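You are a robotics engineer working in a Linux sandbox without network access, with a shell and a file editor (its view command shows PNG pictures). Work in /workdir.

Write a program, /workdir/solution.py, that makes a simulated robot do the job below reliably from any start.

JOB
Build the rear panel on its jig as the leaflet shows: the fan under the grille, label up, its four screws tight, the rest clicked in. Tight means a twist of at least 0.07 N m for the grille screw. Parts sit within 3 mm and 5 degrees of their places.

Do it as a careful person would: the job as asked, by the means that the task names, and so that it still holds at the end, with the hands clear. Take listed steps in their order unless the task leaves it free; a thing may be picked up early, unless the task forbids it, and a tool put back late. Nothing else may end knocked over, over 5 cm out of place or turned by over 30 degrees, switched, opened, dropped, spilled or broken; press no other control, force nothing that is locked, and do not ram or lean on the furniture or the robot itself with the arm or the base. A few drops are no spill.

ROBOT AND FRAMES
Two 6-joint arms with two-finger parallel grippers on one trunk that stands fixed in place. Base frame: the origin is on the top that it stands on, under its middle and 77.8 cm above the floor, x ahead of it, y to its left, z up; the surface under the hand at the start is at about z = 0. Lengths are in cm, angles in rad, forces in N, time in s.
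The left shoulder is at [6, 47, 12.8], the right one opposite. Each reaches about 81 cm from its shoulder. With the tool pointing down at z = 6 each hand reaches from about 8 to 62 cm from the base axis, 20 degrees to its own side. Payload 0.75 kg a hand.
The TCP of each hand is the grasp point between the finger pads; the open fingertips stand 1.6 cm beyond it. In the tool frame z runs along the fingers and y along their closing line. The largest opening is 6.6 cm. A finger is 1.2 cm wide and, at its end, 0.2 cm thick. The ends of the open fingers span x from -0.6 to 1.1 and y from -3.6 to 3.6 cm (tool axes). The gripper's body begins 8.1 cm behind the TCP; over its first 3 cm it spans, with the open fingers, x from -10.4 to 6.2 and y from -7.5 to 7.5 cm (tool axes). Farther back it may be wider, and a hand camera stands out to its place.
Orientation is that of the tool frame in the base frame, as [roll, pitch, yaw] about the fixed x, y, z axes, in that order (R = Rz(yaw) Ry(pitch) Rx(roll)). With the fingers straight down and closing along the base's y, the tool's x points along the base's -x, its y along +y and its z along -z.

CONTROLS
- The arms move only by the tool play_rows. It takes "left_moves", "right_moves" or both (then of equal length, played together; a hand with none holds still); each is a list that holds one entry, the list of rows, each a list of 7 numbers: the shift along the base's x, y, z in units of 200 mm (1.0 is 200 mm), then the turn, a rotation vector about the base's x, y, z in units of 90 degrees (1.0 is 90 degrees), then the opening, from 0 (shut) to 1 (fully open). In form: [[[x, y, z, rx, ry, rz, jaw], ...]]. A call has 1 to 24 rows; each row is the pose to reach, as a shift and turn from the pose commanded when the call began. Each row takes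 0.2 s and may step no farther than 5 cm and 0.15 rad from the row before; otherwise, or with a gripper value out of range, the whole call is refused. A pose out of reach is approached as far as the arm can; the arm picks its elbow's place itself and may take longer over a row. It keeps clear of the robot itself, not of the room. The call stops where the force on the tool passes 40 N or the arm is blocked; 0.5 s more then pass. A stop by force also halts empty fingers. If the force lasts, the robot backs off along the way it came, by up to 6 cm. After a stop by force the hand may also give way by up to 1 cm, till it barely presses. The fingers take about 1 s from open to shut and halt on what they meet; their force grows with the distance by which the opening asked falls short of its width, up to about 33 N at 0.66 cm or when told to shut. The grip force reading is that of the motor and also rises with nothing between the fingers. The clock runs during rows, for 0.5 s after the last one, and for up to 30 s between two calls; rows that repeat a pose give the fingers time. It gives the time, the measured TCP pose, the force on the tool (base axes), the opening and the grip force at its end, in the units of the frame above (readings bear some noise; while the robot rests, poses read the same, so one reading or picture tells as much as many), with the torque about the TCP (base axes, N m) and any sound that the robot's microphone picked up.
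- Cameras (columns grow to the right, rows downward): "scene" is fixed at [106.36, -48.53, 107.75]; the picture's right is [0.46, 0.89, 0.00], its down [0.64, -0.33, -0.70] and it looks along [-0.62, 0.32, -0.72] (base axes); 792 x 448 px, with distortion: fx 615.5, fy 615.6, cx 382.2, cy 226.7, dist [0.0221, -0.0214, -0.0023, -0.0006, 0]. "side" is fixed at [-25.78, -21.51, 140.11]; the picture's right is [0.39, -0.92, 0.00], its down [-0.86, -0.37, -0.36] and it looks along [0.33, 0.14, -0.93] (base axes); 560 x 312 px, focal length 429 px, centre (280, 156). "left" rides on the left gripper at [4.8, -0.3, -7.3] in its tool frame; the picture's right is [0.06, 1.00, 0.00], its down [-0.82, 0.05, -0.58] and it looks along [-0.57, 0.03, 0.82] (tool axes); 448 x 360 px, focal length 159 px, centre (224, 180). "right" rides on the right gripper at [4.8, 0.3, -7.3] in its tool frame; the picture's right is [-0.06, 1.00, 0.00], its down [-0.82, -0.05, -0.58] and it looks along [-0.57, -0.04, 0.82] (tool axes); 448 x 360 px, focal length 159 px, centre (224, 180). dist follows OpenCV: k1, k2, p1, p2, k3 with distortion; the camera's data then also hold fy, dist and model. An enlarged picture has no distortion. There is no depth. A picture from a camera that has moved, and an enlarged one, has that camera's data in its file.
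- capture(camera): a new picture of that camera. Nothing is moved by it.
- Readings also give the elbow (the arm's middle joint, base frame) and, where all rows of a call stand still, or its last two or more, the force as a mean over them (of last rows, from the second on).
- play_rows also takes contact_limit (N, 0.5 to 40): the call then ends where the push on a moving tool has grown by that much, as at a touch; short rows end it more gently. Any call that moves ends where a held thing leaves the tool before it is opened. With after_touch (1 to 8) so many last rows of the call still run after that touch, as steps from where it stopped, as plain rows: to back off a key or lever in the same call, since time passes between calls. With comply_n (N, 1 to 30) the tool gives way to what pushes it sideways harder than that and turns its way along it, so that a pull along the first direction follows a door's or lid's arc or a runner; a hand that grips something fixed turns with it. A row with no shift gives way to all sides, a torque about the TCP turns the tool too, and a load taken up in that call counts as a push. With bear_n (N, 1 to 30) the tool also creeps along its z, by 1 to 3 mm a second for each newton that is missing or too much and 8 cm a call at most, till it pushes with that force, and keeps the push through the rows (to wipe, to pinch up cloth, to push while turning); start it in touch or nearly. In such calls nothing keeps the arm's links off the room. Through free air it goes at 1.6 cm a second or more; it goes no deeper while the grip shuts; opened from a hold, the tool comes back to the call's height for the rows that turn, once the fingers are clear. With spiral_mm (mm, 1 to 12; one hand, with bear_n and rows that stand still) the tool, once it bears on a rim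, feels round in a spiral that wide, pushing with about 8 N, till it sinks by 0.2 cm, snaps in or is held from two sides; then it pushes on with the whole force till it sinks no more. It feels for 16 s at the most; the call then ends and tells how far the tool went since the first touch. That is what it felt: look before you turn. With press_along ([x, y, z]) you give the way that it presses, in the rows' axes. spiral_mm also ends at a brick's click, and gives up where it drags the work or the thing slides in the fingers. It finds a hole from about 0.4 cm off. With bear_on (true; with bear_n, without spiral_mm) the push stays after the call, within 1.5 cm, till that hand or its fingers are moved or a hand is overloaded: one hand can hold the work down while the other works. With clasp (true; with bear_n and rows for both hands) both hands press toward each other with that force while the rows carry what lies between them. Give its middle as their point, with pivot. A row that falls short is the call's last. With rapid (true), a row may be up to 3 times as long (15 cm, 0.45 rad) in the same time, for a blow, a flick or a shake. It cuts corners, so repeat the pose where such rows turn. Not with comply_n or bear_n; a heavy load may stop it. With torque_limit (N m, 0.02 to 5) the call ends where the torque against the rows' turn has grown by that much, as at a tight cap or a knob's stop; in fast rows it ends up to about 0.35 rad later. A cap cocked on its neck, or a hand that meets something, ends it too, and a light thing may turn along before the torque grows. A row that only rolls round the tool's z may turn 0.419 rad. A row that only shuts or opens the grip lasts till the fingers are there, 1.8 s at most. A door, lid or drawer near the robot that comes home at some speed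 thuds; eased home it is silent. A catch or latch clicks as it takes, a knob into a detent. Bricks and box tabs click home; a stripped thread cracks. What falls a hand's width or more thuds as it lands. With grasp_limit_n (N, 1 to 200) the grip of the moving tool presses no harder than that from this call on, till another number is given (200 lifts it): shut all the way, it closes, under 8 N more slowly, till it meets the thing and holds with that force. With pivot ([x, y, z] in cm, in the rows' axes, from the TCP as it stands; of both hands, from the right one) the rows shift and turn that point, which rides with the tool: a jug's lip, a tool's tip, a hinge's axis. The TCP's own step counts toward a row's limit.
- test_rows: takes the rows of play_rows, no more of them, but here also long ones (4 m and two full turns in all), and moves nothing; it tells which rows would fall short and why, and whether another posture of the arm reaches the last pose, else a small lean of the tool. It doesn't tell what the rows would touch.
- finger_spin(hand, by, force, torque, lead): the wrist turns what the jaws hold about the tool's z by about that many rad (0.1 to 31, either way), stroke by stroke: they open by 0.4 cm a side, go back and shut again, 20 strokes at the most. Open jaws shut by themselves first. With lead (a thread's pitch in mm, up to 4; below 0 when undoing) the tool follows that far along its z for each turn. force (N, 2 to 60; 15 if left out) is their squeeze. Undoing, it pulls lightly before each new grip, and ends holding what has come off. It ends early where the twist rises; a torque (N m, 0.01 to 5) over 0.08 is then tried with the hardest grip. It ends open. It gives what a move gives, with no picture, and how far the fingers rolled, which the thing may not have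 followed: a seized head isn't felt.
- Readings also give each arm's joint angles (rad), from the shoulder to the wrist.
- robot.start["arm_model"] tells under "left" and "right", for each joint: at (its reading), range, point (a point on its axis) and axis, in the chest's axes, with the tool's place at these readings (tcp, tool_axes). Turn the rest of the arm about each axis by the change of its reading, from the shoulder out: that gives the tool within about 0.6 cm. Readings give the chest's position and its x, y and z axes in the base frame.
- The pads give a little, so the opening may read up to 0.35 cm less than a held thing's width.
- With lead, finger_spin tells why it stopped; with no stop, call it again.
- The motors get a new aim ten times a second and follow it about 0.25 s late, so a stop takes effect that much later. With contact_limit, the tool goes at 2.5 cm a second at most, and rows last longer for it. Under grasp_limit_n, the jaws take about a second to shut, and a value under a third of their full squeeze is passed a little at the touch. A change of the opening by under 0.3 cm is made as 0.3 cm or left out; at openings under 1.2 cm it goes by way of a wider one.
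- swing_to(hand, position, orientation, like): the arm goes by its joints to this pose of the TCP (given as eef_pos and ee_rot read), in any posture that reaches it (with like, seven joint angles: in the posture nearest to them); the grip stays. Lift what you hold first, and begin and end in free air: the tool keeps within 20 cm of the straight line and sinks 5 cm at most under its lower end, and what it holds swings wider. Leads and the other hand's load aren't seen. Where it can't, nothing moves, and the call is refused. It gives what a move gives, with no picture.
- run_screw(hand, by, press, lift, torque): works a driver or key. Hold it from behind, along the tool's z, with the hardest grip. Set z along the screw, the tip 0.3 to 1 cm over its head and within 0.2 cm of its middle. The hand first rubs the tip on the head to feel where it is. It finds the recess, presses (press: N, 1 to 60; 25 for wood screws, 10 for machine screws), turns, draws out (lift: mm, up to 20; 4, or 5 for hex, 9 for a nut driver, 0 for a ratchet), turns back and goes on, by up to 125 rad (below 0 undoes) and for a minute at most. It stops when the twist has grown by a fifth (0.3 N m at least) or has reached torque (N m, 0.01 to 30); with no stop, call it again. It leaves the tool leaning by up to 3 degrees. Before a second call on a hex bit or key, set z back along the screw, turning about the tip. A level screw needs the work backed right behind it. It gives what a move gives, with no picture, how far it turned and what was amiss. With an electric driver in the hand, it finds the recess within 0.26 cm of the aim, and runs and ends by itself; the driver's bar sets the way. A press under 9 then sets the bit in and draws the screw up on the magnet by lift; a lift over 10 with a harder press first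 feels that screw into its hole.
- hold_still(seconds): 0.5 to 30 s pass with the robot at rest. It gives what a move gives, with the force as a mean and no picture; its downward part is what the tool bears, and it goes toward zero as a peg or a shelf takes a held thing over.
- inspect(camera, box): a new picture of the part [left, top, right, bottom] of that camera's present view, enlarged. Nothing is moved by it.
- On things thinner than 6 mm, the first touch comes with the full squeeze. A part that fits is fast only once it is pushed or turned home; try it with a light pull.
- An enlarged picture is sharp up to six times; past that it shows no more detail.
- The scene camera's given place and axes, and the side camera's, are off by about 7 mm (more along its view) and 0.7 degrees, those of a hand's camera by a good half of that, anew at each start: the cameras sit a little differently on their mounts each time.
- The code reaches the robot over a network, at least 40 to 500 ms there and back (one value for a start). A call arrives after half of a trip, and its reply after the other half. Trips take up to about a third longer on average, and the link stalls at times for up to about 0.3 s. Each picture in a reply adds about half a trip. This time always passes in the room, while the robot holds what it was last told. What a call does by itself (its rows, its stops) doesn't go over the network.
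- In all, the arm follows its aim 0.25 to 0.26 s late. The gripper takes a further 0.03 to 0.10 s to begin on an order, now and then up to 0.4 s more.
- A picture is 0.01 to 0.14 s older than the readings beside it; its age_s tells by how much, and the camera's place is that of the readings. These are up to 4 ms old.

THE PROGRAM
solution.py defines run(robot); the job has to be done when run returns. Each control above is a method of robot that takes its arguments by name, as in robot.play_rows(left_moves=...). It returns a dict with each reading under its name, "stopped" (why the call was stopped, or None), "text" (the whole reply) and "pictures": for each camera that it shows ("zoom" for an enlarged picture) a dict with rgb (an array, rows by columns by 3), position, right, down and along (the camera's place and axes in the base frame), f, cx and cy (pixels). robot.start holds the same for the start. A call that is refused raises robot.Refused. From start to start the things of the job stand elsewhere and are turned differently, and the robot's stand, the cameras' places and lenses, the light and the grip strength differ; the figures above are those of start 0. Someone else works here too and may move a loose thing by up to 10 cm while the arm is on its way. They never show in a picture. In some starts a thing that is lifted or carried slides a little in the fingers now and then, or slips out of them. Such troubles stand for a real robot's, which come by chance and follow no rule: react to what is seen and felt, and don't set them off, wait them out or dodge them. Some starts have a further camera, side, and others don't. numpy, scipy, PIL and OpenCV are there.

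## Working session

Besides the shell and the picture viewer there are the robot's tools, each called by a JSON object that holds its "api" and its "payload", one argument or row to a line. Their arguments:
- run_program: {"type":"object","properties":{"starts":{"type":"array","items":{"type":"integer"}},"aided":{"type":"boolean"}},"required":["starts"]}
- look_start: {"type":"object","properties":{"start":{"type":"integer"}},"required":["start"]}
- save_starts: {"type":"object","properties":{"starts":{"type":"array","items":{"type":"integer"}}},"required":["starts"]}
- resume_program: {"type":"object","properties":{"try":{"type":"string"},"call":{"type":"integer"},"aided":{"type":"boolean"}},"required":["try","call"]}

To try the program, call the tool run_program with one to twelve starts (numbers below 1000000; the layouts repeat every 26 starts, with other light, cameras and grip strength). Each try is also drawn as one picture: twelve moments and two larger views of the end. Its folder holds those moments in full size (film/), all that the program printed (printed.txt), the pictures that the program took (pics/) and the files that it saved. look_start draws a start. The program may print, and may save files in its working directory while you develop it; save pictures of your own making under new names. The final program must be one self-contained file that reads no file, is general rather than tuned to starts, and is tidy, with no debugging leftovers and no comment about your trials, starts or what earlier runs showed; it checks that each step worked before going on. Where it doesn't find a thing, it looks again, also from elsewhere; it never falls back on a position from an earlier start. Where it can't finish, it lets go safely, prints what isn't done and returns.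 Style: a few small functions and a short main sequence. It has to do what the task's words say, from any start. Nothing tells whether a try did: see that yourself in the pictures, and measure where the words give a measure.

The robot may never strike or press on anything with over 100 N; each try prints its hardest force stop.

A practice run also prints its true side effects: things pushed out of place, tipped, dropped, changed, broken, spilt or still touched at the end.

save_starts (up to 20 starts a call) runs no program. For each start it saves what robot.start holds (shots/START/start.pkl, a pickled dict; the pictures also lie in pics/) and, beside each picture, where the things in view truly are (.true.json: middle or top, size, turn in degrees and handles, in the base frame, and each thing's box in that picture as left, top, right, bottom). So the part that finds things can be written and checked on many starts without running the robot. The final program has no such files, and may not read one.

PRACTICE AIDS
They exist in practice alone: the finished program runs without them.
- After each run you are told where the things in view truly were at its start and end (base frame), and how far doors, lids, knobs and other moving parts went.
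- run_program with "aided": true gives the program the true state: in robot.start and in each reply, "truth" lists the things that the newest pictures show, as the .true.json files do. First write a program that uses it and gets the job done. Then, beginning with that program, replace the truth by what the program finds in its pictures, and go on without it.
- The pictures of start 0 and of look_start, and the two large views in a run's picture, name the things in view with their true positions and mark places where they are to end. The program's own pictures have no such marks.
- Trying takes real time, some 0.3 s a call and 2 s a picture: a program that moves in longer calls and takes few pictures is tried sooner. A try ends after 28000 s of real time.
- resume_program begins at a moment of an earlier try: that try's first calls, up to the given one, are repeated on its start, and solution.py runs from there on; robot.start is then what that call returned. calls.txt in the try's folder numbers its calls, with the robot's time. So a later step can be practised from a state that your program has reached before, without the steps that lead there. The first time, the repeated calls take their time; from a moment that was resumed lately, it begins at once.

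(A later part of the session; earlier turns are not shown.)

{"api": "run_program", "payload": {
  "starts": [10,36,88,13,23,1,4,5,7,8],
  "aided": true
}}

```text
start 10: the program ran to its end; ended at 549 s after 218 calls; force stops 0; side effects: none; picture: runs/084_start10/film.png
truly, at the start (base frame, cm): exhaust fan middle [9.2, 9.7, 1.3], turned -4.0 degrees; rear panel middle [43.2, 6.9, 0.8], turned -91.0 degrees; grille screw middle [33.7, -6.0, 0.4], turned 163.0 degrees; grille screw middle [24.7, -37.5, 0.4], turned -147.0 degrees; grille screw middle [22.3, -3.3, 1.4], turned -142.0 degrees; grille screw middle [4.3, -34.5, 0.4], turned 136.0 degrees; power inlet middle [23.6, 35.0, 1.3], turned 88.0 degrees; snap-in rocker middle [18.2, 22.6, 0.8], turned -137.0 degrees; port blank middle [30.7, 27.1, 0.9], turned -73.0 degrees; grommet middle [4.9, -8.6, 0.7], turned 150.0 degrees; grommet middle [15.7, -13.6, 0.7], turned 123.0 degrees; slot blank middle [44.9, 38.4, 0.9], turned -176.0 degrees; slot blank middle [12.9, -0.5, 0.9], turned 152.0 degrees; slot blank middle [22.2, 49.4, 0.9], turned 151.0 degrees; slot blank middle [3.1, 30.9, 0.9], turned 103.0 degrees; cross screwdriver middle [34.5, -28.6, 10.1], turned -90.0 degrees
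truly, at the end (base frame, cm): exhaust fan middle [9.2, 9.7, 1.3], turned -4.0 degrees; rear panel middle [43.2, 6.9, 0.8], turned -91.0 degrees; grille screw middle [24.7, -37.5, 0.4], turned -147.0 degrees; grille screw middle [4.9, -33.9, 0.4], turned 58.0 degrees; power inlet middle [23.6, 35.0, 1.3], turned 88.0 degrees; snap-in rocker middle [18.2, 22.6, 0.8], turned -137.0 degrees; port blank middle [27.8, 25.5, 0.9], turned -68.0 degrees; grommet middle [4.9, -8.6, 0.7], turned 150.0 degrees; grommet middle [15.7, -13.6, 0.7], turned 123.0 degrees; slot blank middle [44.9, 38.4, 0.9], turned -176.0 degrees; slot blank middle [12.9, -0.5, 0.9], turned 152.0 degrees; slot blank middle [22.2, 49.4, 0.9], turned 151.0 degrees; slot blank middle [3.1, 30.9, 0.9], turned 103.0 degrees; electric cross screwdriver middle [34.4, -37.3, 15.9], turned -90.0 degrees; way bar (green end pushed in: it drives in; red: o middle [33.9, -37.3, 10.8], slid to 0.5 (shut -0.5, open 0.5); cross screwdriver middle [34.5, -28.6, 10.1], turned -90.0 degrees
truly, parts that move: way bar (green end pushed in: it drives in; red: o slides from -5 (shut) to 5 (open) mm: 5 at the start, 5 to 5 on the way, 5 at the end; exhaust fan rotor turns from 0 (shut) to 360 (open) degrees: 0 at the start, 0 to 0 on the way, 0 at the end; electric cross screwdriver shaft turns from 0 (shut) to 360 (open) degrees: 0 at the start, 0 to 0 on the way, 0 at the end
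[171] screw [  4.7 -34.2   0.4] nto the open way [3.5 2. ] moved [0.6 0.6 0. ] plan True
[196] screw [22.4 -2.8  1.4] nto the open way [-2.8  2.8] moved [-4.3  0.9 -1. ] plan True
[214] port blank [30.4 27.7  0.8] nto the open way [-3.5 -2. ] moved [-2.9 -1.6  0. ] plan True
[218] Not done: fit fan 1, fit panel 1, fit screw 1, fit screw 2, fit screw 3, fit screw 4, tighten screw 1, tighten screw 2, tighten screw 3, tighten screw 4, fit rocker 1, fit inlet 1, fit port blank 1, fit grommet 1, fit grommet 2, fit slot blank 1, fit slot blank 2, fit slot blank 3, fit slot blank 4
[218] real 499 s, 218 calls

start 36: the program ran to its end; ended at 482 s after 206 calls; force stops 0; side effects: none; picture: runs/084_start36/film.png
truly, at the start (base frame, cm): exhaust fan middle [9.2, 9.7, 1.3], turned -4.0 degrees; rear panel middle [43.2, 6.9, 0.8], turned -91.0 degrees; grille screw middle [33.7, -6.0, 0.4], turned 163.0 degrees; grille screw middle [24.7, -37.5, 0.4], turned -147.0 degrees; grille screw middle [22.3, -3.3, 1.4], turned -142.0 degrees; power inlet middle [23.6, 35.0, 1.3], turned 88.0 degrees; snap-in rocker middle [18.2, 22.6, 0.8], turned -137.0 degrees; port blank middle [30.7, 27.1, 0.9], turned -73.0 degrees; grommet middle [4.9, -8.6, 0.7], turned 150.0 degrees; grommet middle [15.7, -13.6, 0.7], turned 123.0 degrees; slot blank middle [44.9, 38.4, 0.9], turned -176.0 degrees; slot blank middle [12.9, -0.5, 0.9], turned 152.0 degrees; slot blank middle [22.2, 49.4, 0.9], turned 151.0 degrees; slot blank middle [3.1, 30.9, 0.9], turned 103.0 degrees; cross screwdriver middle [34.5, -28.6, 10.1], turned -90.0 degrees; electric cross screwdriver middle [34.4, -37.3, 15.9], turned -90.0 degrees
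truly, at the end (base frame, cm): exhaust fan middle [9.2, 9.7, 1.3], turned -4.0 degrees; rear panel middle [43.2, 6.9, 0.8], turned -91.0 degrees; grille screw middle [33.7, -6.0, 0.4], turned 163.0 degrees; power inlet middle [23.6, 35.0, 1.3], turned 88.0 degrees; snap-in rocker middle [15.8, 25.0, 0.8], turned -135.0 degrees; port blank middle [30.7, 27.1, 0.9], turned -73.0 degrees; grommet middle [4.9, -8.6, 0.7], turned 150.0 degrees; grommet middle [13.6, -16.6, 0.7], turned 113.0 degrees; slot blank middle [44.9, 38.4, 0.9], turned -176.0 degrees; slot blank middle [12.9, -0.5, 0.9], turned 152.0 degrees; slot blank middle [22.2, 49.4, 0.9], turned 151.0 degrees; slot blank middle [3.1, 30.9, 0.9], turned 103.0 degrees; electric cross screwdriver middle [34.4, -37.3, 15.9], turned -90.0 degrees; way bar (green end pushed in: it drives in; red: o middle [33.9, -37.3, 10.8], slid to 0.5 (shut -0.5, open 0.5); cross screwdriver middle [34.5, -28.6, 10.1], turned -90.0 degrees
truly, parts that move: exhaust fan rotor turns from 0 (shut) to 360 (open) degrees: 0 at the start, 0 to 0 on the way, 0 at the end; electric cross screwdriver shaft turns from 0 (shut) to 360 (open) degrees: 0 at the start, 0 to 0 on the way, 0 at the end; way bar (green end pushed in: it drives in; red: o slides from -5 (shut) to 5 (open) mm: 5 at the start, 5 to 5 on the way, 5 at the end
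[170] screw [  4.7 -34.2   0.4] nto the open way [3.5 2. ] moved [2.8 2.9 0. ] plan True
[184] grommet [ 15.9 -13.1   0.7] nto the open way [-2.  -3.5] moved [-2.  -3.1 -0. ] plan True
[202] rocker [17.8 23.1  0.7] nto the open way [-2.8  2.8] moved [-2.3  2.4  0.1] plan True
[206] Not done: clear the jig, fit fan 1, fit panel 1, fit screw 1, fit screw 2, fit screw 3, fit screw 4, tighten screw 1, tighten screw 2, tighten screw 3, tighten screw 4, fit rocker 1, fit inlet 1, fit port blank 1, fit grommet 1, fit grommet 2, fit slot blank 1, fit slot blank 2, fit slot blank 3, fit slot blank 4
[206] real 410 s, 206 calls

start 88: the program ran to its end; ended at 463 s after 205 calls; force stops 0; side effects: none; picture: runs/084_start88/film.png
truly, at the start (base frame, cm): exhaust fan middle [9.2, 9.7, 1.3], turned -4.0 degrees; rear panel middle [43.2, 6.9, 0.8], turned -91.0 degrees; grille screw middle [33.7, -6.0, 0.4], turned 163.0 degrees; grille screw middle [24.7, -37.5, 0.4], turned -147.0 degrees; grille screw middle [22.3, -3.3, 1.4], turned -142.0 degrees; grille screw middle [4.3, -34.5, 0.4], turned 136.0 degrees; power inlet middle [23.6, 35.0, 1.3], turned 88.0 degrees; snap-in rocker middle [18.2, 22.6, 0.8], turned -137.0 degrees; port blank middle [30.7, 27.1, 0.9], turned -73.0 degrees; grommet middle [4.9, -8.6, 0.7], turned 150.0 degrees; grommet middle [15.7, -13.6, 0.7], turned 123.0 degrees; slot blank middle [44.9, 38.4, 0.9], turned -176.0 degrees; slot blank middle [12.9, -0.5, 0.9], turned 152.0 degrees; slot blank middle [22.2, 49.4, 0.9], turned 151.0 degrees; slot blank middle [3.1, 30.9, 0.9], turned 103.0 degrees; cross screwdriver middle [34.5, -28.6, 10.1], turned -90.0 degrees
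truly, at the end (base frame, cm): exhaust fan middle [9.2, 9.7, 1.3], turned -4.0 degrees; rear panel middle [43.2, 6.9, 0.8], turned -91.0 degrees; grille screw middle [24.7, -37.5, 0.4], turned -147.0 degrees; grille screw middle [28.7, -8.8, 1.4], turned -84.0 degrees; power inlet middle [23.6, 35.0, 1.3], turned 88.0 degrees; snap-in rocker middle [18.2, 22.6, 0.8], turned -137.0 degrees; port blank middle [27.5, 25.6, 0.9], turned -72.0 degrees; grommet middle [4.9, -8.6, 0.7], turned 150.0 degrees; grommet middle [15.7, -13.6, 0.7], turned 123.0 degrees; slot blank middle [44.9, 38.4, 0.9], turned -176.0 degrees; slot blank middle [12.9, -0.5, 0.9], turned 152.0 degrees; slot blank middle [22.2, 49.4, 0.9], turned 151.0 degrees; slot blank middle [3.1, 30.9, 0.9], turned 103.0 degrees; electric cross screwdriver middle [34.4, -37.3, 15.9], turned -90.0 degrees; way bar (green end pushed in: it drives in; red: o middle [33.9, -37.3, 10.8], slid to 0.5 (shut -0.5, open 0.5); cross screwdriver middle [34.5, -28.6, 10.1], turned -90.0 degrees
truly, parts that move: way bar (green end pushed in: it drives in; red: o slides from -5 (shut) to 5 (open) mm: 5 at the start, 5 to 5 on the way, 5 at the end; exhaust fan rotor turns from 0 (shut) to 360 (open) degrees: 0 at the start, 0 to 0 on the way, 0 at the end; electric cross screwdriver shaft turns from 0 (shut) to 360 (open) degrees: 0 at the start, 0 to 0 on the way, 0 at the end
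[167] screw [  4.7 -34.2   0.4] nto the open way [3.5 2. ] moved [1.7 3.  0. ] plan True
[175] screw [22.4 -2.8  1.4] where it was way [-2.8  2.8] moved [ 6.7 -5.5  0. ] plan False
[201] port blank [30.4 27.7  0.8] nto the open way [-3.5 -2. ] moved [-3.1 -1.6  0. ] plan True
[205] Not done: clear the jig, fit fan 1, fit panel 1, fit screw 1, fit screw 2, fit screw 3, fit screw 4, tighten screw 1, tighten screw 2, tighten screw 3, tighten screw 4, fit rocker 1, fit inlet 1, fit port blank 1, fit grommet 1, fit grommet 2, fit slot blank 1, fit slot blank 2, fit slot blank 3, fit slot blank 4
[205] real 457 s, 205 calls

start 13: the program ran to its end; ended at 760 s after 287 calls; force stops 1, the hardest at 40 N; side effects: none; picture: runs/084_start13/film.png
truly, at the start (base frame, cm): exhaust fan middle [17.9, 14.6, 1.3], turned 96.0 degrees; rear panel middle [36.7, -8.7, 0.8], turned -90.0 degrees; grille screw middle [22.8, -34.0, 0.4], turned -61.0 degrees; grille screw middle [24.4, -21.7, 1.4], turned 9.0 degrees; grille screw middle [11.9, -14.9, 0.4], turned 10.0 degrees; grille screw middle [10.6, -21.1, 0.4], turned 86.0 degrees; power inlet middle [16.0, 32.7, 1.3], turned -161.0 degrees; snap-in rocker middle [35.0, 21.8, 0.8], turned 63.0 degrees; port blank middle [49.4, 26.2, 0.9], turned 103.0 degrees; grommet middle [5.2, -10.3, 0.7], turned 31.0 degrees; grommet middle [21.1, -27.8, 0.7], turned 143.0 degrees; slot blank middle [8.8, -1.3, 0.9], turned -13.0 degrees; slot blank middle [27.7, 19.6, 0.9], turned -33.0 degrees; slot blank middle [5.7, 18.0, 0.9], turned -78.0 degrees; slot blank middle [37.6, 14.8, 0.9], turned 77.0 degrees; rear panel leaflet middle [55.4, -8.1, 13.3], turned -95.0 degrees
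truly, at the end (base frame, cm): exhaust fan middle [17.9, 14.6, 1.3], turned 96.0 degrees; rear panel middle [36.7, -8.7, 0.8], turned -90.0 degrees; grille screw middle [22.8, -34.0, 0.4], turned -61.0 degrees; grille screw middle [24.3, -22.0, 1.4], turned -59.0 degrees; grille screw middle [8.8, -15.4, 0.4], turned -69.0 degrees; power inlet middle [16.0, 32.7, 1.3], turned -161.0 degrees; snap-in rocker middle [35.0, 21.8, 0.8], turned 63.0 degrees; port blank middle [52.9, 27.3, 0.9], turned 105.0 degrees; grommet middle [5.2, -10.3, 0.7], turned 31.0 degrees; grommet middle [21.1, -27.8, 0.7], turned 143.0 degrees; slot blank middle [9.3, 2.1, 0.9], turned -8.0 degrees; slot blank middle [26.4, 22.5, 0.9], turned -34.0 degrees; slot blank middle [5.5, 21.2, 0.9], turned -79.0 degrees; slot blank middle [35.6, 12.9, 0.9], turned 77.0 degrees; electric cross screwdriver middle [29.4, -42.3, 15.9], turned -90.0 degrees; way bar (green end pushed in: it drives in; red: o middle [28.9, -42.3, 10.8], slid to 0.5 (shut -0.5, open 0.5)
truly, parts that move: exhaust fan rotor turns from 0 (shut) to 360 (open) degrees: 1.7 at the start, 1.7 to 1.7 on the way, 1.7 at the end; way bar (green end pushed in: it drives in; red: o slides from -5 (shut) to 5 (open) mm: 5 at the start, 5 to 5 on the way, 5 at the end; electric cross screwdriver shaft turns from 0 (shut) to 360 (open) degrees: 0 at the start, 0 to 0 on the way, 0 at the end
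[181] screw [ 24.7 -21.4   1.4] nto the open way [-3.5 -2. ] moved [-0.1 -0.2  0. ] plan False
[197] slot blank [ 5.7 18.3  0.9] nto the open way [0. 4.] moved [-0.3  3.3  0. ] plan False
[211] slot blank [27.8 20.   0.7] nto the open way [-1.   3.9] moved [-1.4  2.8  0. ] plan False
[229] slot blank [37.7 15.3  0.7] nto the open way [-3.5 -2. ] moved [-2. -2.  0.] plan False
[245] slot blank [ 8.8 -0.9  0.9] nto the open way [1.  3.9] moved [ 0.4  3.4 -0.1] plan True
[261] screw [ 11.9 -14.5   0.4] nto the open way [-3.9 -1. ] moved [-3.1 -0.5  0. ] plan True
[283] port blank [49.4 26.8  0.6] nto the open way [3.9 1. ] moved [3.5 1.1 0.1] plan True
[287] Not done: clear the jig, fit fan 1, fit panel 1, fit screw 1, fit screw 2, fit screw 3, fit screw 4, tighten screw 1, tighten screw 2, tighten screw 3, tighten screw 4, fit rocker 1, fit inlet 1, fit port blank 1, fit grommet 1, fit grommet 2, fit slot blank 1, fit slot blank 2, fit slot blank 3, fit slot blank 4
[287] real 656 s, 287 calls

start 23: the program ran to its end; ended at 499 s after 198 calls; force stops 0; side effects: none; picture: runs/084_start23/film.png
truly, at the start (base frame, cm): exhaust fan middle [37.7, 26.1, 1.3], turned -156.0 degrees; rear panel middle [41.6, -0.2, 0.8], turned -95.0 degrees; grille screw middle [40.5, -21.6, 0.4], turned -56.0 degrees; grille screw middle [6.1, -11.3, 0.4], turned 6.0 degrees; grille screw middle [16.9, -35.1, 0.4], turned 99.0 degrees; grille screw middle [22.5, -5.7, 1.4], turned 24.0 degrees; power inlet middle [7.2, 10.2, 1.3], turned -160.0 degrees; snap-in rocker middle [1.5, 35.5, 0.8], turned 5.0 degrees; port blank middle [49.8, 31.8, 0.9], turned 161.0 degrees; grommet middle [6.3, -4.3, 0.7], turned 175.0 degrees; grommet middle [9.6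, -25.1, 0.7], turned 179.0 degrees; slot blank middle [40.7, 42.6, 0.9], turned -85.0 degrees; slot blank middle [22.7, 45.4, 0.9], turned -76.0 degrees; slot blank middle [2.2, 25.2, 0.9], turned -66.0 degrees; slot blank middle [15.4, 24.6, 0.9], turned 47.0 degrees; electric cross screwdriver middle [34.4, -37.3, 15.9], turned -90.0 degrees
truly, at the end (base frame, cm): exhaust fan middle [37.7, 26.1, 1.3], turned -156.0 degrees; rear panel middle [41.6, -0.2, 0.8], turned -95.0 degrees; grille screw middle [40.5, -21.6, 0.4], turned -56.0 degrees; grille screw middle [6.1, -11.3, 0.4], turned 6.0 degrees; grille screw middle [16.9, -35.1, 0.4], turned 99.0 degrees; grille screw middle [22.5, -5.7, 1.4], turned 24.0 degrees; power inlet middle [6.3, 13.2, 1.3], turned -164.0 degrees; snap-in rocker middle [4.2, 35.0, 0.8], turned 33.0 degrees; port blank middle [49.8, 31.8, 0.9], turned 161.0 degrees; grommet middle [6.3, -4.3, 0.7], turned 175.0 degrees; grommet middle [9.6, -25.1, 0.7], turned 179.0 degrees; slot blank middle [40.7, 42.6, 0.9], turned -85.0 degrees; slot blank middle [22.7, 45.4, 0.9], turned -76.0 degrees; slot blank middle [3.8, 22.1, 0.9], turned -65.0 degrees; slot blank middle [15.4, 24.6, 0.9], turned 47.0 degrees; electric cross screwdriver middle [34.4, -37.3, 15.9], turned -90.0 degrees
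truly, parts that move: exhaust fan rotor turns from 0 (shut) to 360 (open) degrees: 0 at the start, 0 to 0 on the way, 0 at the end; way bar (green end pushed in: it drives in; red: o slides from -5 (shut) to 5 (open) mm: 5 at the start, 5 to 5 on the way, 5 at the end
[163] rocker [ 1.2 35.5  0.8] nto the open way [ 3.5 -2. ] moved [ 2.7 -0.5 -0. ] plan False
[180] inlet [ 6.8 10.2  1.3] nto the open way [-1.   3.9] moved [-0.8  3.   0. ] plan True
[194] slot blank [ 1.9 25.2  0.8] nto the open way [ 2.  -3.5] moved [ 1.6 -3.2  0. ] plan True
[198] Not done: clear the jig, fit fan 1, fit panel 1, fit screw 1, fit screw 2, fit screw 3, fit screw 4, tighten screw 1, tighten screw 2, tighten screw 3, tighten screw 4, fit rocker 1, fit inlet 1, fit port blank 1, fit grommet 1, fit grommet 2, fit slot blank 1, fit slot blank 2, fit slot blank 3, fit slot blank 4
[198] real 470 s, 198 calls

start 1: the program ran to its end; ended at 630 s after 272 calls; force stops 0; side effects: none; picture: runs/084_start1/film.png
truly, at the start (base frame, cm): exhaust fan middle [8.3, 15.4, 1.3], turned -27.0 degrees; rear panel middle [42.3, 10.1, 0.8], turned -86.0 degrees; grille screw middle [11.7, -6.6, 0.4], turned -133.0 degrees; grille screw middle [15.2, -9.6, 0.4], turned -131.0 degrees; grille screw middle [4.7, -21.3, 0.4], turned -16.0 degrees; power inlet middle [29.9, 48.1, 1.3], turned -120.0 degrees; snap-in rocker middle [6.3, 32.8, 0.8], turned 10.0 degrees; port blank middle [45.8, 38.3, 0.9], turned -70.0 degrees; grommet middle [12.2, -15.3, 0.7], turned 167.0 degrees; grommet middle [25.5, -29.4, 0.7], turned 157.0 degrees; slot blank middle [37.4, 34.0, 0.9], turned -176.0 degrees; slot blank middle [21.8, 52.3, 0.9], turned 44.0 degrees; slot blank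 middle [43.6, 56.5, 0.9], turned 78.0 degrees; slot blank middle [17.7, 31.5, 0.9], turned 57.0 degrees; electric cross screwdriver middle [34.4, -27.3, 15.9], turned -90.0 degrees; way bar (green end pushed in: it drives in; red: o middle [33.9, -27.3, 10.8], slid to 0.5 (shut -0.5, open 0.5)
truly, at the end (base frame, cm): exhaust fan middle [25.8, 16.0, 2.3], turned -90.0 degrees; rear panel middle [25.8, 8.0, 4.3], turned -90.0 degrees; grille screw middle [11.7, -6.6, 0.4], turned -133.0 degrees; grille screw middle [15.2, -9.6, 0.4], turned -131.0 degrees; grille screw middle [4.7, -21.3, 0.4], turned -16.0 degrees; grille screw middle [14.3, 10.1, 0.4], turned 132.0 degrees; power inlet middle [29.9, 48.1, 1.3], turned -120.0 degrees; snap-in rocker middle [6.3, 32.8, 0.8], turned 10.0 degrees; port blank middle [45.8, 38.3, 0.9], turned -70.0 degrees; grommet middle [12.2, -15.3, 0.7], turned 167.0 degrees; grommet middle [12.5, -23.8, 0.7], turned 91.0 degrees; slot blank middle [37.4, 34.0, 0.9], turned -176.0 degrees; slot blank middle [21.8, 52.3, 0.9], turned 44.0 degrees; slot blank middle [43.6, 56.5, 0.9], turned 78.0 degrees; slot blank middle [17.7, 31.5, 0.9], turned 57.0 degrees; exhaust fan rotor middle [25.8, 16.0, 2.2], turned to 0.0 degrees (shut 0.0, open 360.0)
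truly, parts that move: way bar (green end pushed in: it drives in; red: o slides from -5 (shut) to 5 (open) mm: 5 at the start, 5 to 5 on the way, 5 at the end; exhaust fan rotor turns from 0 (shut) to 360 (open) degrees: 0 at the start, 0 to 0.1 on the way, 0 at the end; electric cross screwdriver shaft turns from 0 (shut) to 360 (open) degrees: 0 at the start, 0 to 0 on the way, 0 at the end
[163] NOT NOTICED grommet
[229] DROPPED 0.26241505037026225
[229] fit panel 1: the panel is not where it was
[237] fit panel 1: the panel is not where it was
[272] enough
[272] real 515 s, 272 calls

start 4: the program ran to its end; ended at 684 s after 333 calls; force stops 0; side effects: none; picture: runs/084_start4/film.png
truly, at the start (base frame, cm): exhaust fan middle [5.7, 30.4, 1.3], turned 145.0 degrees; rear panel middle [41.2, 3.8, 0.8], turned -86.0 degrees; grille screw middle [27.6, 5.2, 1.4], turned -136.0 degrees; grille screw middle [23.3, -2.0, 1.4], turned -174.0 degrees; grille screw middle [25.8, 1.2, 1.4], turned -179.0 degrees; power inlet middle [13.7, 19.8, 1.3], turned 90.0 degrees; snap-in rocker middle [39.5, 28.3, 0.8], turned 61.0 degrees; port blank middle [21.9, 33.5, 0.9], turned 6.0 degrees; grommet middle [14.2, -18.1, 0.7], turned -18.0 degrees; grommet middle [12.8, -28.6, 0.7], turned 8.0 degrees; slot blank middle [38.3, 43.0, 0.9], turned -77.0 degrees; slot blank middle [50.4, 27.8, 0.9], turned 177.0 degrees; slot blank middle [6.5, 10.7, 0.9], turned 15.0 degrees; slot blank middle [33.5, 26.1, 0.9], turned 151.0 degrees; cross screwdriver middle [34.5, -28.6, 10.1], turned -90.0 degrees; rear panel leaflet middle [61.9, -1.5, 13.3], turned -95.0 degrees
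truly, at the end (base frame, cm): exhaust fan middle [25.8, 6.0, 2.3], turned -90.0 degrees; rear panel middle [25.8, -2.0, 4.3], turned -90.0 degrees; grille screw middle [38.6, 23.6, 0.4], turned -165.0 degrees; grille screw middle [30.5, 19.7, 0.4], turned -139.0 degrees; grille screw middle [16.6, -37.9, 0.4], turned -152.0 degrees; power inlet middle [13.7, 19.8, 1.3], turned 90.0 degrees; snap-in rocker middle [39.5, 28.3, 0.8], turned 61.0 degrees; port blank middle [21.9, 33.5, 0.9], turned 6.0 degrees; grommet middle [10.0, -15.9, 0.7], turned -8.0 degrees; grommet middle [12.8, -28.6, 0.7], turned 8.0 degrees; slot blank middle [38.3, 43.0, 0.9], turned -77.0 degrees; slot blank middle [50.4, 27.8, 0.9], turned 177.0 degrees; slot blank middle [6.5, 10.7, 0.9], turned 15.0 degrees; slot blank middle [33.5, 26.1, 0.9], turned 151.0 degrees; exhaust fan rotor middle [25.8, 6.0, 2.2], turned to -0.0 degrees (shut 0.0, open 360.0); cross screwdriver middle [34.5, -28.6, 10.1], turned -90.0 degrees
truly, parts that move: way bar (green end pushed in: it drives in; red: o slides from -5 (shut) to 5 (open) mm: 5 at the start, 5 to 5 on the way, 5 at the end; exhaust fan rotor turns from 0 (shut) to 360 (open) degrees: 0 at the start, 0 to 0 on the way, -0 at the end; electric cross screwdriver shaft turns from 0 (shut) to 360 (open) degrees: 0 at the start, 0 to 0 on the way, 0 at the end
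[161] grommet something lies where the grommet is to be put down
[216] clear the jig: the screw is not where it was
[290] DROPPED 0.7612803980966759
[290] fit panel 1: the panel is not where it was
[333] enough
[333] real 560 s, 333 calls

start 5: the program ran to its end; ended at 327 s after 159 calls; force stops 0; side effects: none; picture: runs/084_start5/film.png
truly, at the start (base frame, cm): exhaust fan middle [29.9, 38.7, 1.3], turned -150.0 degrees; rear panel middle [39.8, 2.8, 0.8], turned -93.0 degrees; grille screw middle [14.8, -22.4, 0.4], turned 128.0 degrees; grille screw middle [12.2, -4.1, 0.4], turned 27.0 degrees; grille screw middle [2.3, -18.2, 0.4], turned 84.0 degrees; grille screw middle [25.7, -18.8, 0.4], turned -121.0 degrees; power inlet middle [11.5, 19.2, 1.3], turned -43.0 degrees; snap-in rocker middle [37.5, 40.1, 0.8], turned 69.0 degrees; port blank middle [40.1, 27.3, 0.9], turned -101.0 degrees; grommet middle [26.9, -34.0, 0.7], turned -10.0 degrees; grommet middle [4.3, -13.1, 0.7], turned -69.0 degrees; slot blank middle [22.2, 29.3, 0.9], turned -39.0 degrees; slot blank middle [32.6, 26.0, 0.9], turned -10.0 degrees; slot blank middle [10.1, 4.2, 0.9], turned 99.0 degrees; slot blank middle [47.1, 35.9, 0.9], turned -14.0 degrees; cross screwdriver middle [34.5, -23.6, 10.1], turned -90.0 degrees
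truly, at the end (base frame, cm): exhaust fan middle [29.9, 38.7, 1.3], turned -150.0 degrees; rear panel middle [39.8, 2.8, 0.8], turned -93.0 degrees; grille screw middle [12.2, -4.1, 0.4], turned 27.0 degrees; grille screw middle [25.7, -18.8, 0.4], turned -121.0 degrees; power inlet middle [11.5, 19.2, 1.3], turned -43.0 degrees; snap-in rocker middle [37.5, 40.1, 0.8], turned 69.0 degrees; port blank middle [40.1, 27.3, 0.9], turned -101.0 degrees; grommet middle [21.5, -40.7, 0.7], turned -2.0 degrees; grommet middle [4.3, -13.1, 0.7], turned -69.0 degrees; slot blank middle [22.2, 29.3, 0.9], turned -39.0 degrees; slot blank middle [32.6, 26.0, 0.9], turned -10.0 degrees; slot blank middle [10.1, 4.2, 0.9], turned 99.0 degrees; slot blank middle [47.1, 35.9, 0.9], turned -14.0 degrees; electric cross screwdriver middle [34.4, -32.3, 15.9], turned -90.0 degrees; way bar (green end pushed in: it drives in; red: o middle [33.9, -32.3, 10.8], slid to 0.5 (shut -0.5, open 0.5); electric cross screwdriver shaft middle [34.5, -32.3, 5.5], turned to 0.0 degrees (shut 0.0, open 360.0)
truly, parts that move: exhaust fan rotor turns from 0 (shut) to 360 (open) degrees: 0 at the start, 0 to 0 on the way, 0 at the end; way bar (green end pushed in: it drives in; red: o slides from -5 (shut) to 5 (open) mm: 5 at the start, 5 to 5 on the way, 5 at the end; electric cross screwdriver shaft turns from 0 (shut) to 360 (open) degrees: 0 at the start, 0 to 0 on the way, 0 at the end
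[159] Not done: the panel, as the grommet is not where it was
[159] real 208 s, 159 calls

start 7: the program ran to its end; ended at 493 s after 253 calls; force stops 0; side effects: none; picture: runs/084_start7/film.png
truly, at the start (base frame, cm): exhaust fan middle [20.7, 55.1, 1.3], turned -133.0 degrees; rear panel middle [42.9, 9.8, 0.8], turned -88.0 degrees; grille screw middle [15.3, -14.0, 0.4], turned -124.0 degrees; grille screw middle [14.7, -3.8, 0.4], turned -139.0 degrees; grille screw middle [27.1, 15.3, 1.4], turned 121.0 degrees; grille screw middle [9.9, -17.3, 0.4], turned 66.0 degrees; power inlet middle [31.0, 47.0, 1.3], turned 43.0 degrees; snap-in rocker middle [22.8, 47.7, 0.8], turned 55.0 degrees; port blank middle [29.0, 35.9, 0.9], turned 40.0 degrees; grommet middle [44.8, -16.2, 0.7], turned -168.0 degrees; grommet middle [42.4, -11.0, 0.7], turned 121.0 degrees; slot blank middle [5.0, 21.8, 0.9], turned 78.0 degrees; slot blank middle [9.4, 13.1, 0.9], turned -109.0 degrees; slot blank middle [14.1, 34.8, 0.9], turned -112.0 degrees; slot blank middle [39.0, 40.1, 0.9], turned 169.0 degrees; electric cross screwdriver middle [34.4, -27.3, 15.9], turned -90.0 degrees
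truly, at the end (base frame, cm): exhaust fan middle [25.8, 16.0, 2.3], turned -90.0 degrees; rear panel middle [25.8, 8.0, 4.3], turned -90.0 degrees; grille screw middle [15.3, -14.0, 0.4], turned -124.0 degrees; grille screw middle [14.7, -3.8, 0.4], turned -139.0 degrees; grille screw middle [14.3, 17.9, 0.4], turned -40.0 degrees; grille screw middle [9.9, -17.3, 0.4], turned 66.0 degrees; power inlet middle [31.0, 47.0, 1.3], turned 43.0 degrees; snap-in rocker middle [22.8, 47.7, 0.8], turned 55.0 degrees; port blank middle [29.0, 35.9, 0.9], turned 40.0 degrees; grommet middle [44.8, -16.2, 0.7], turned -168.0 degrees; grommet middle [46.1, -10.4, 0.7], turned 141.0 degrees; slot blank middle [5.0, 21.8, 0.9], turned 78.0 degrees; slot blank middle [9.4, 13.1, 0.9], turned -109.0 degrees; slot blank middle [14.1, 34.8, 0.9], turned -112.0 degrees; slot blank middle [39.0, 40.1, 0.9], turned 169.0 degrees; exhaust fan rotor middle [25.8, 16.0, 2.2], turned to -0.0 degrees (shut 0.0, open 360.0)
truly, parts that move: exhaust fan rotor turns from 0 (shut) to 360 (open) degrees: 0 at the start, 0 to 0 on the way, -0 at the end
[161] grommet something lies where the grommet is to be put down
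[230] DROPPED 0.18691459185320197
[230] fit panel 1: the panel is not where it was
[253] enough
[253] real 348 s, 253 calls

start 8: the program ran to its end; ended at 353 s after 150 calls; force stops 0; side effects: none; picture: runs/084_start8/film.png
truly, at the start (base frame, cm): exhaust fan middle [22.5, 42.4, 1.3], turned -157.0 degrees; rear panel middle [41.2, -2.4, 0.8], turned -92.0 degrees; grille screw middle [26.9, -13.0, 1.4], turned -131.0 degrees; grille screw middle [26.2, -6.8, 1.4], turned 118.0 degrees; grille screw middle [18.2, -13.3, 0.7], turned 163.0 degrees; grille screw middle [28.8, -16.1, 1.4], turned 51.0 degrees; power inlet middle [24.0, 19.4, 1.3], turned -136.0 degrees; snap-in rocker middle [10.1, 0.2, 0.8], turned 54.0 degrees; port blank middle [35.7, 28.9, 0.9], turned -4.0 degrees; grommet middle [40.9, -25.3, 0.7], turned -29.0 degrees; grommet middle [14.5, -30.4, 0.7], turned 46.0 degrees; slot blank middle [5.5, 29.2, 0.9], turned 147.0 degrees; slot blank middle [39.5, 23.1, 0.9], turned 105.0 degrees; slot blank middle [37.2, 18.1, 0.9], turned -86.0 degrees; slot blank middle [5.3, 17.6, 0.9], turned -29.0 degrees; cross screwdriver middle [34.5, -28.6, 10.1], turned -90.0 degrees
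truly, at the end (base frame, cm): exhaust fan middle [22.5, 42.4, 1.3], turned -157.0 degrees; rear panel middle [41.2, -2.4, 0.8], turned -92.0 degrees; grille screw middle [26.9, -13.0, 1.4], turned -131.0 degrees; grille screw middle [26.2, -6.8, 1.4], turned 118.0 degrees; grille screw middle [18.2, -13.3, 0.7], turned 163.0 degrees; grille screw middle [28.8, -16.1, 1.4], turned 51.0 degrees; power inlet middle [24.0, 19.4, 1.3], turned -136.0 degrees; snap-in rocker middle [10.1, 0.2, 0.8], turned 54.0 degrees; port blank middle [35.7, 28.9, 0.9], turned -4.0 degrees; grommet middle [44.8, -32.8, 0.7], turned -26.0 degrees; grommet middle [14.5, -30.4, 0.7], turned 46.0 degrees; slot blank middle [5.5, 29.2, 0.9], turned 147.0 degrees; slot blank middle [39.5, 23.1, 0.9], turned 105.0 degrees; slot blank middle [37.2, 18.1, 0.9], turned -86.0 degrees; slot blank middle [5.3, 17.6, 0.9], turned -29.0 degrees; electric cross screwdriver middle [34.4, -37.3, 15.9], turned -90.0 degrees
truly, parts that move: exhaust fan rotor turns from 0 (shut) to 360 (open) degrees: 0 at the start, 0 to 0 on the way, 0 at the end
[150] Not done: the panel, as the grommet is not where it was
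[150] real 295 s, 150 calls
```

```bash
cd /workdir; wc -l src/*; grep -H VACANT runs/084_*/dev.txt | head -60
```

```text
  111 src/a_geom.py
  218 src/b_vision.py
   65 src/c_models.py
  288 src/d_arm.py
  116 src/e_calib.py
   30 src/f_room.py
   80 src/g_kinds.py
  257 src/h_find.py
  134 src/i_plan.py
  289 src/j_handle.py
  161 src/k_job.py
 1749 total
runs/084_start1/dev.txt:[163] VACANT grommet 195 0
runs/084_start1/dev.txt:[165] VACANT grommet 942 0
runs/084_start1/dev.txt:[188] VACANT screw 1092 0
runs/084_start4/dev.txt:[161] VACANT grommet 1777 462
runs/084_start4/dev.txt:[163] VACANT grommet 1663 0
runs/084_start4/dev.txt:[188] VACANT screw 1047 0
runs/084_start4/dev.txt:[208] VACANT screw 1228 0
runs/084_start4/dev.txt:[238] VACANT screw 1565 0
runs/084_start7/dev.txt:[161] VACANT grommet 2345 677
runs/084_start7/dev.txt:[163] VACANT grommet 1774 0
runs/084_start7/dev.txt:[184] VACANT screw 1224 0
```

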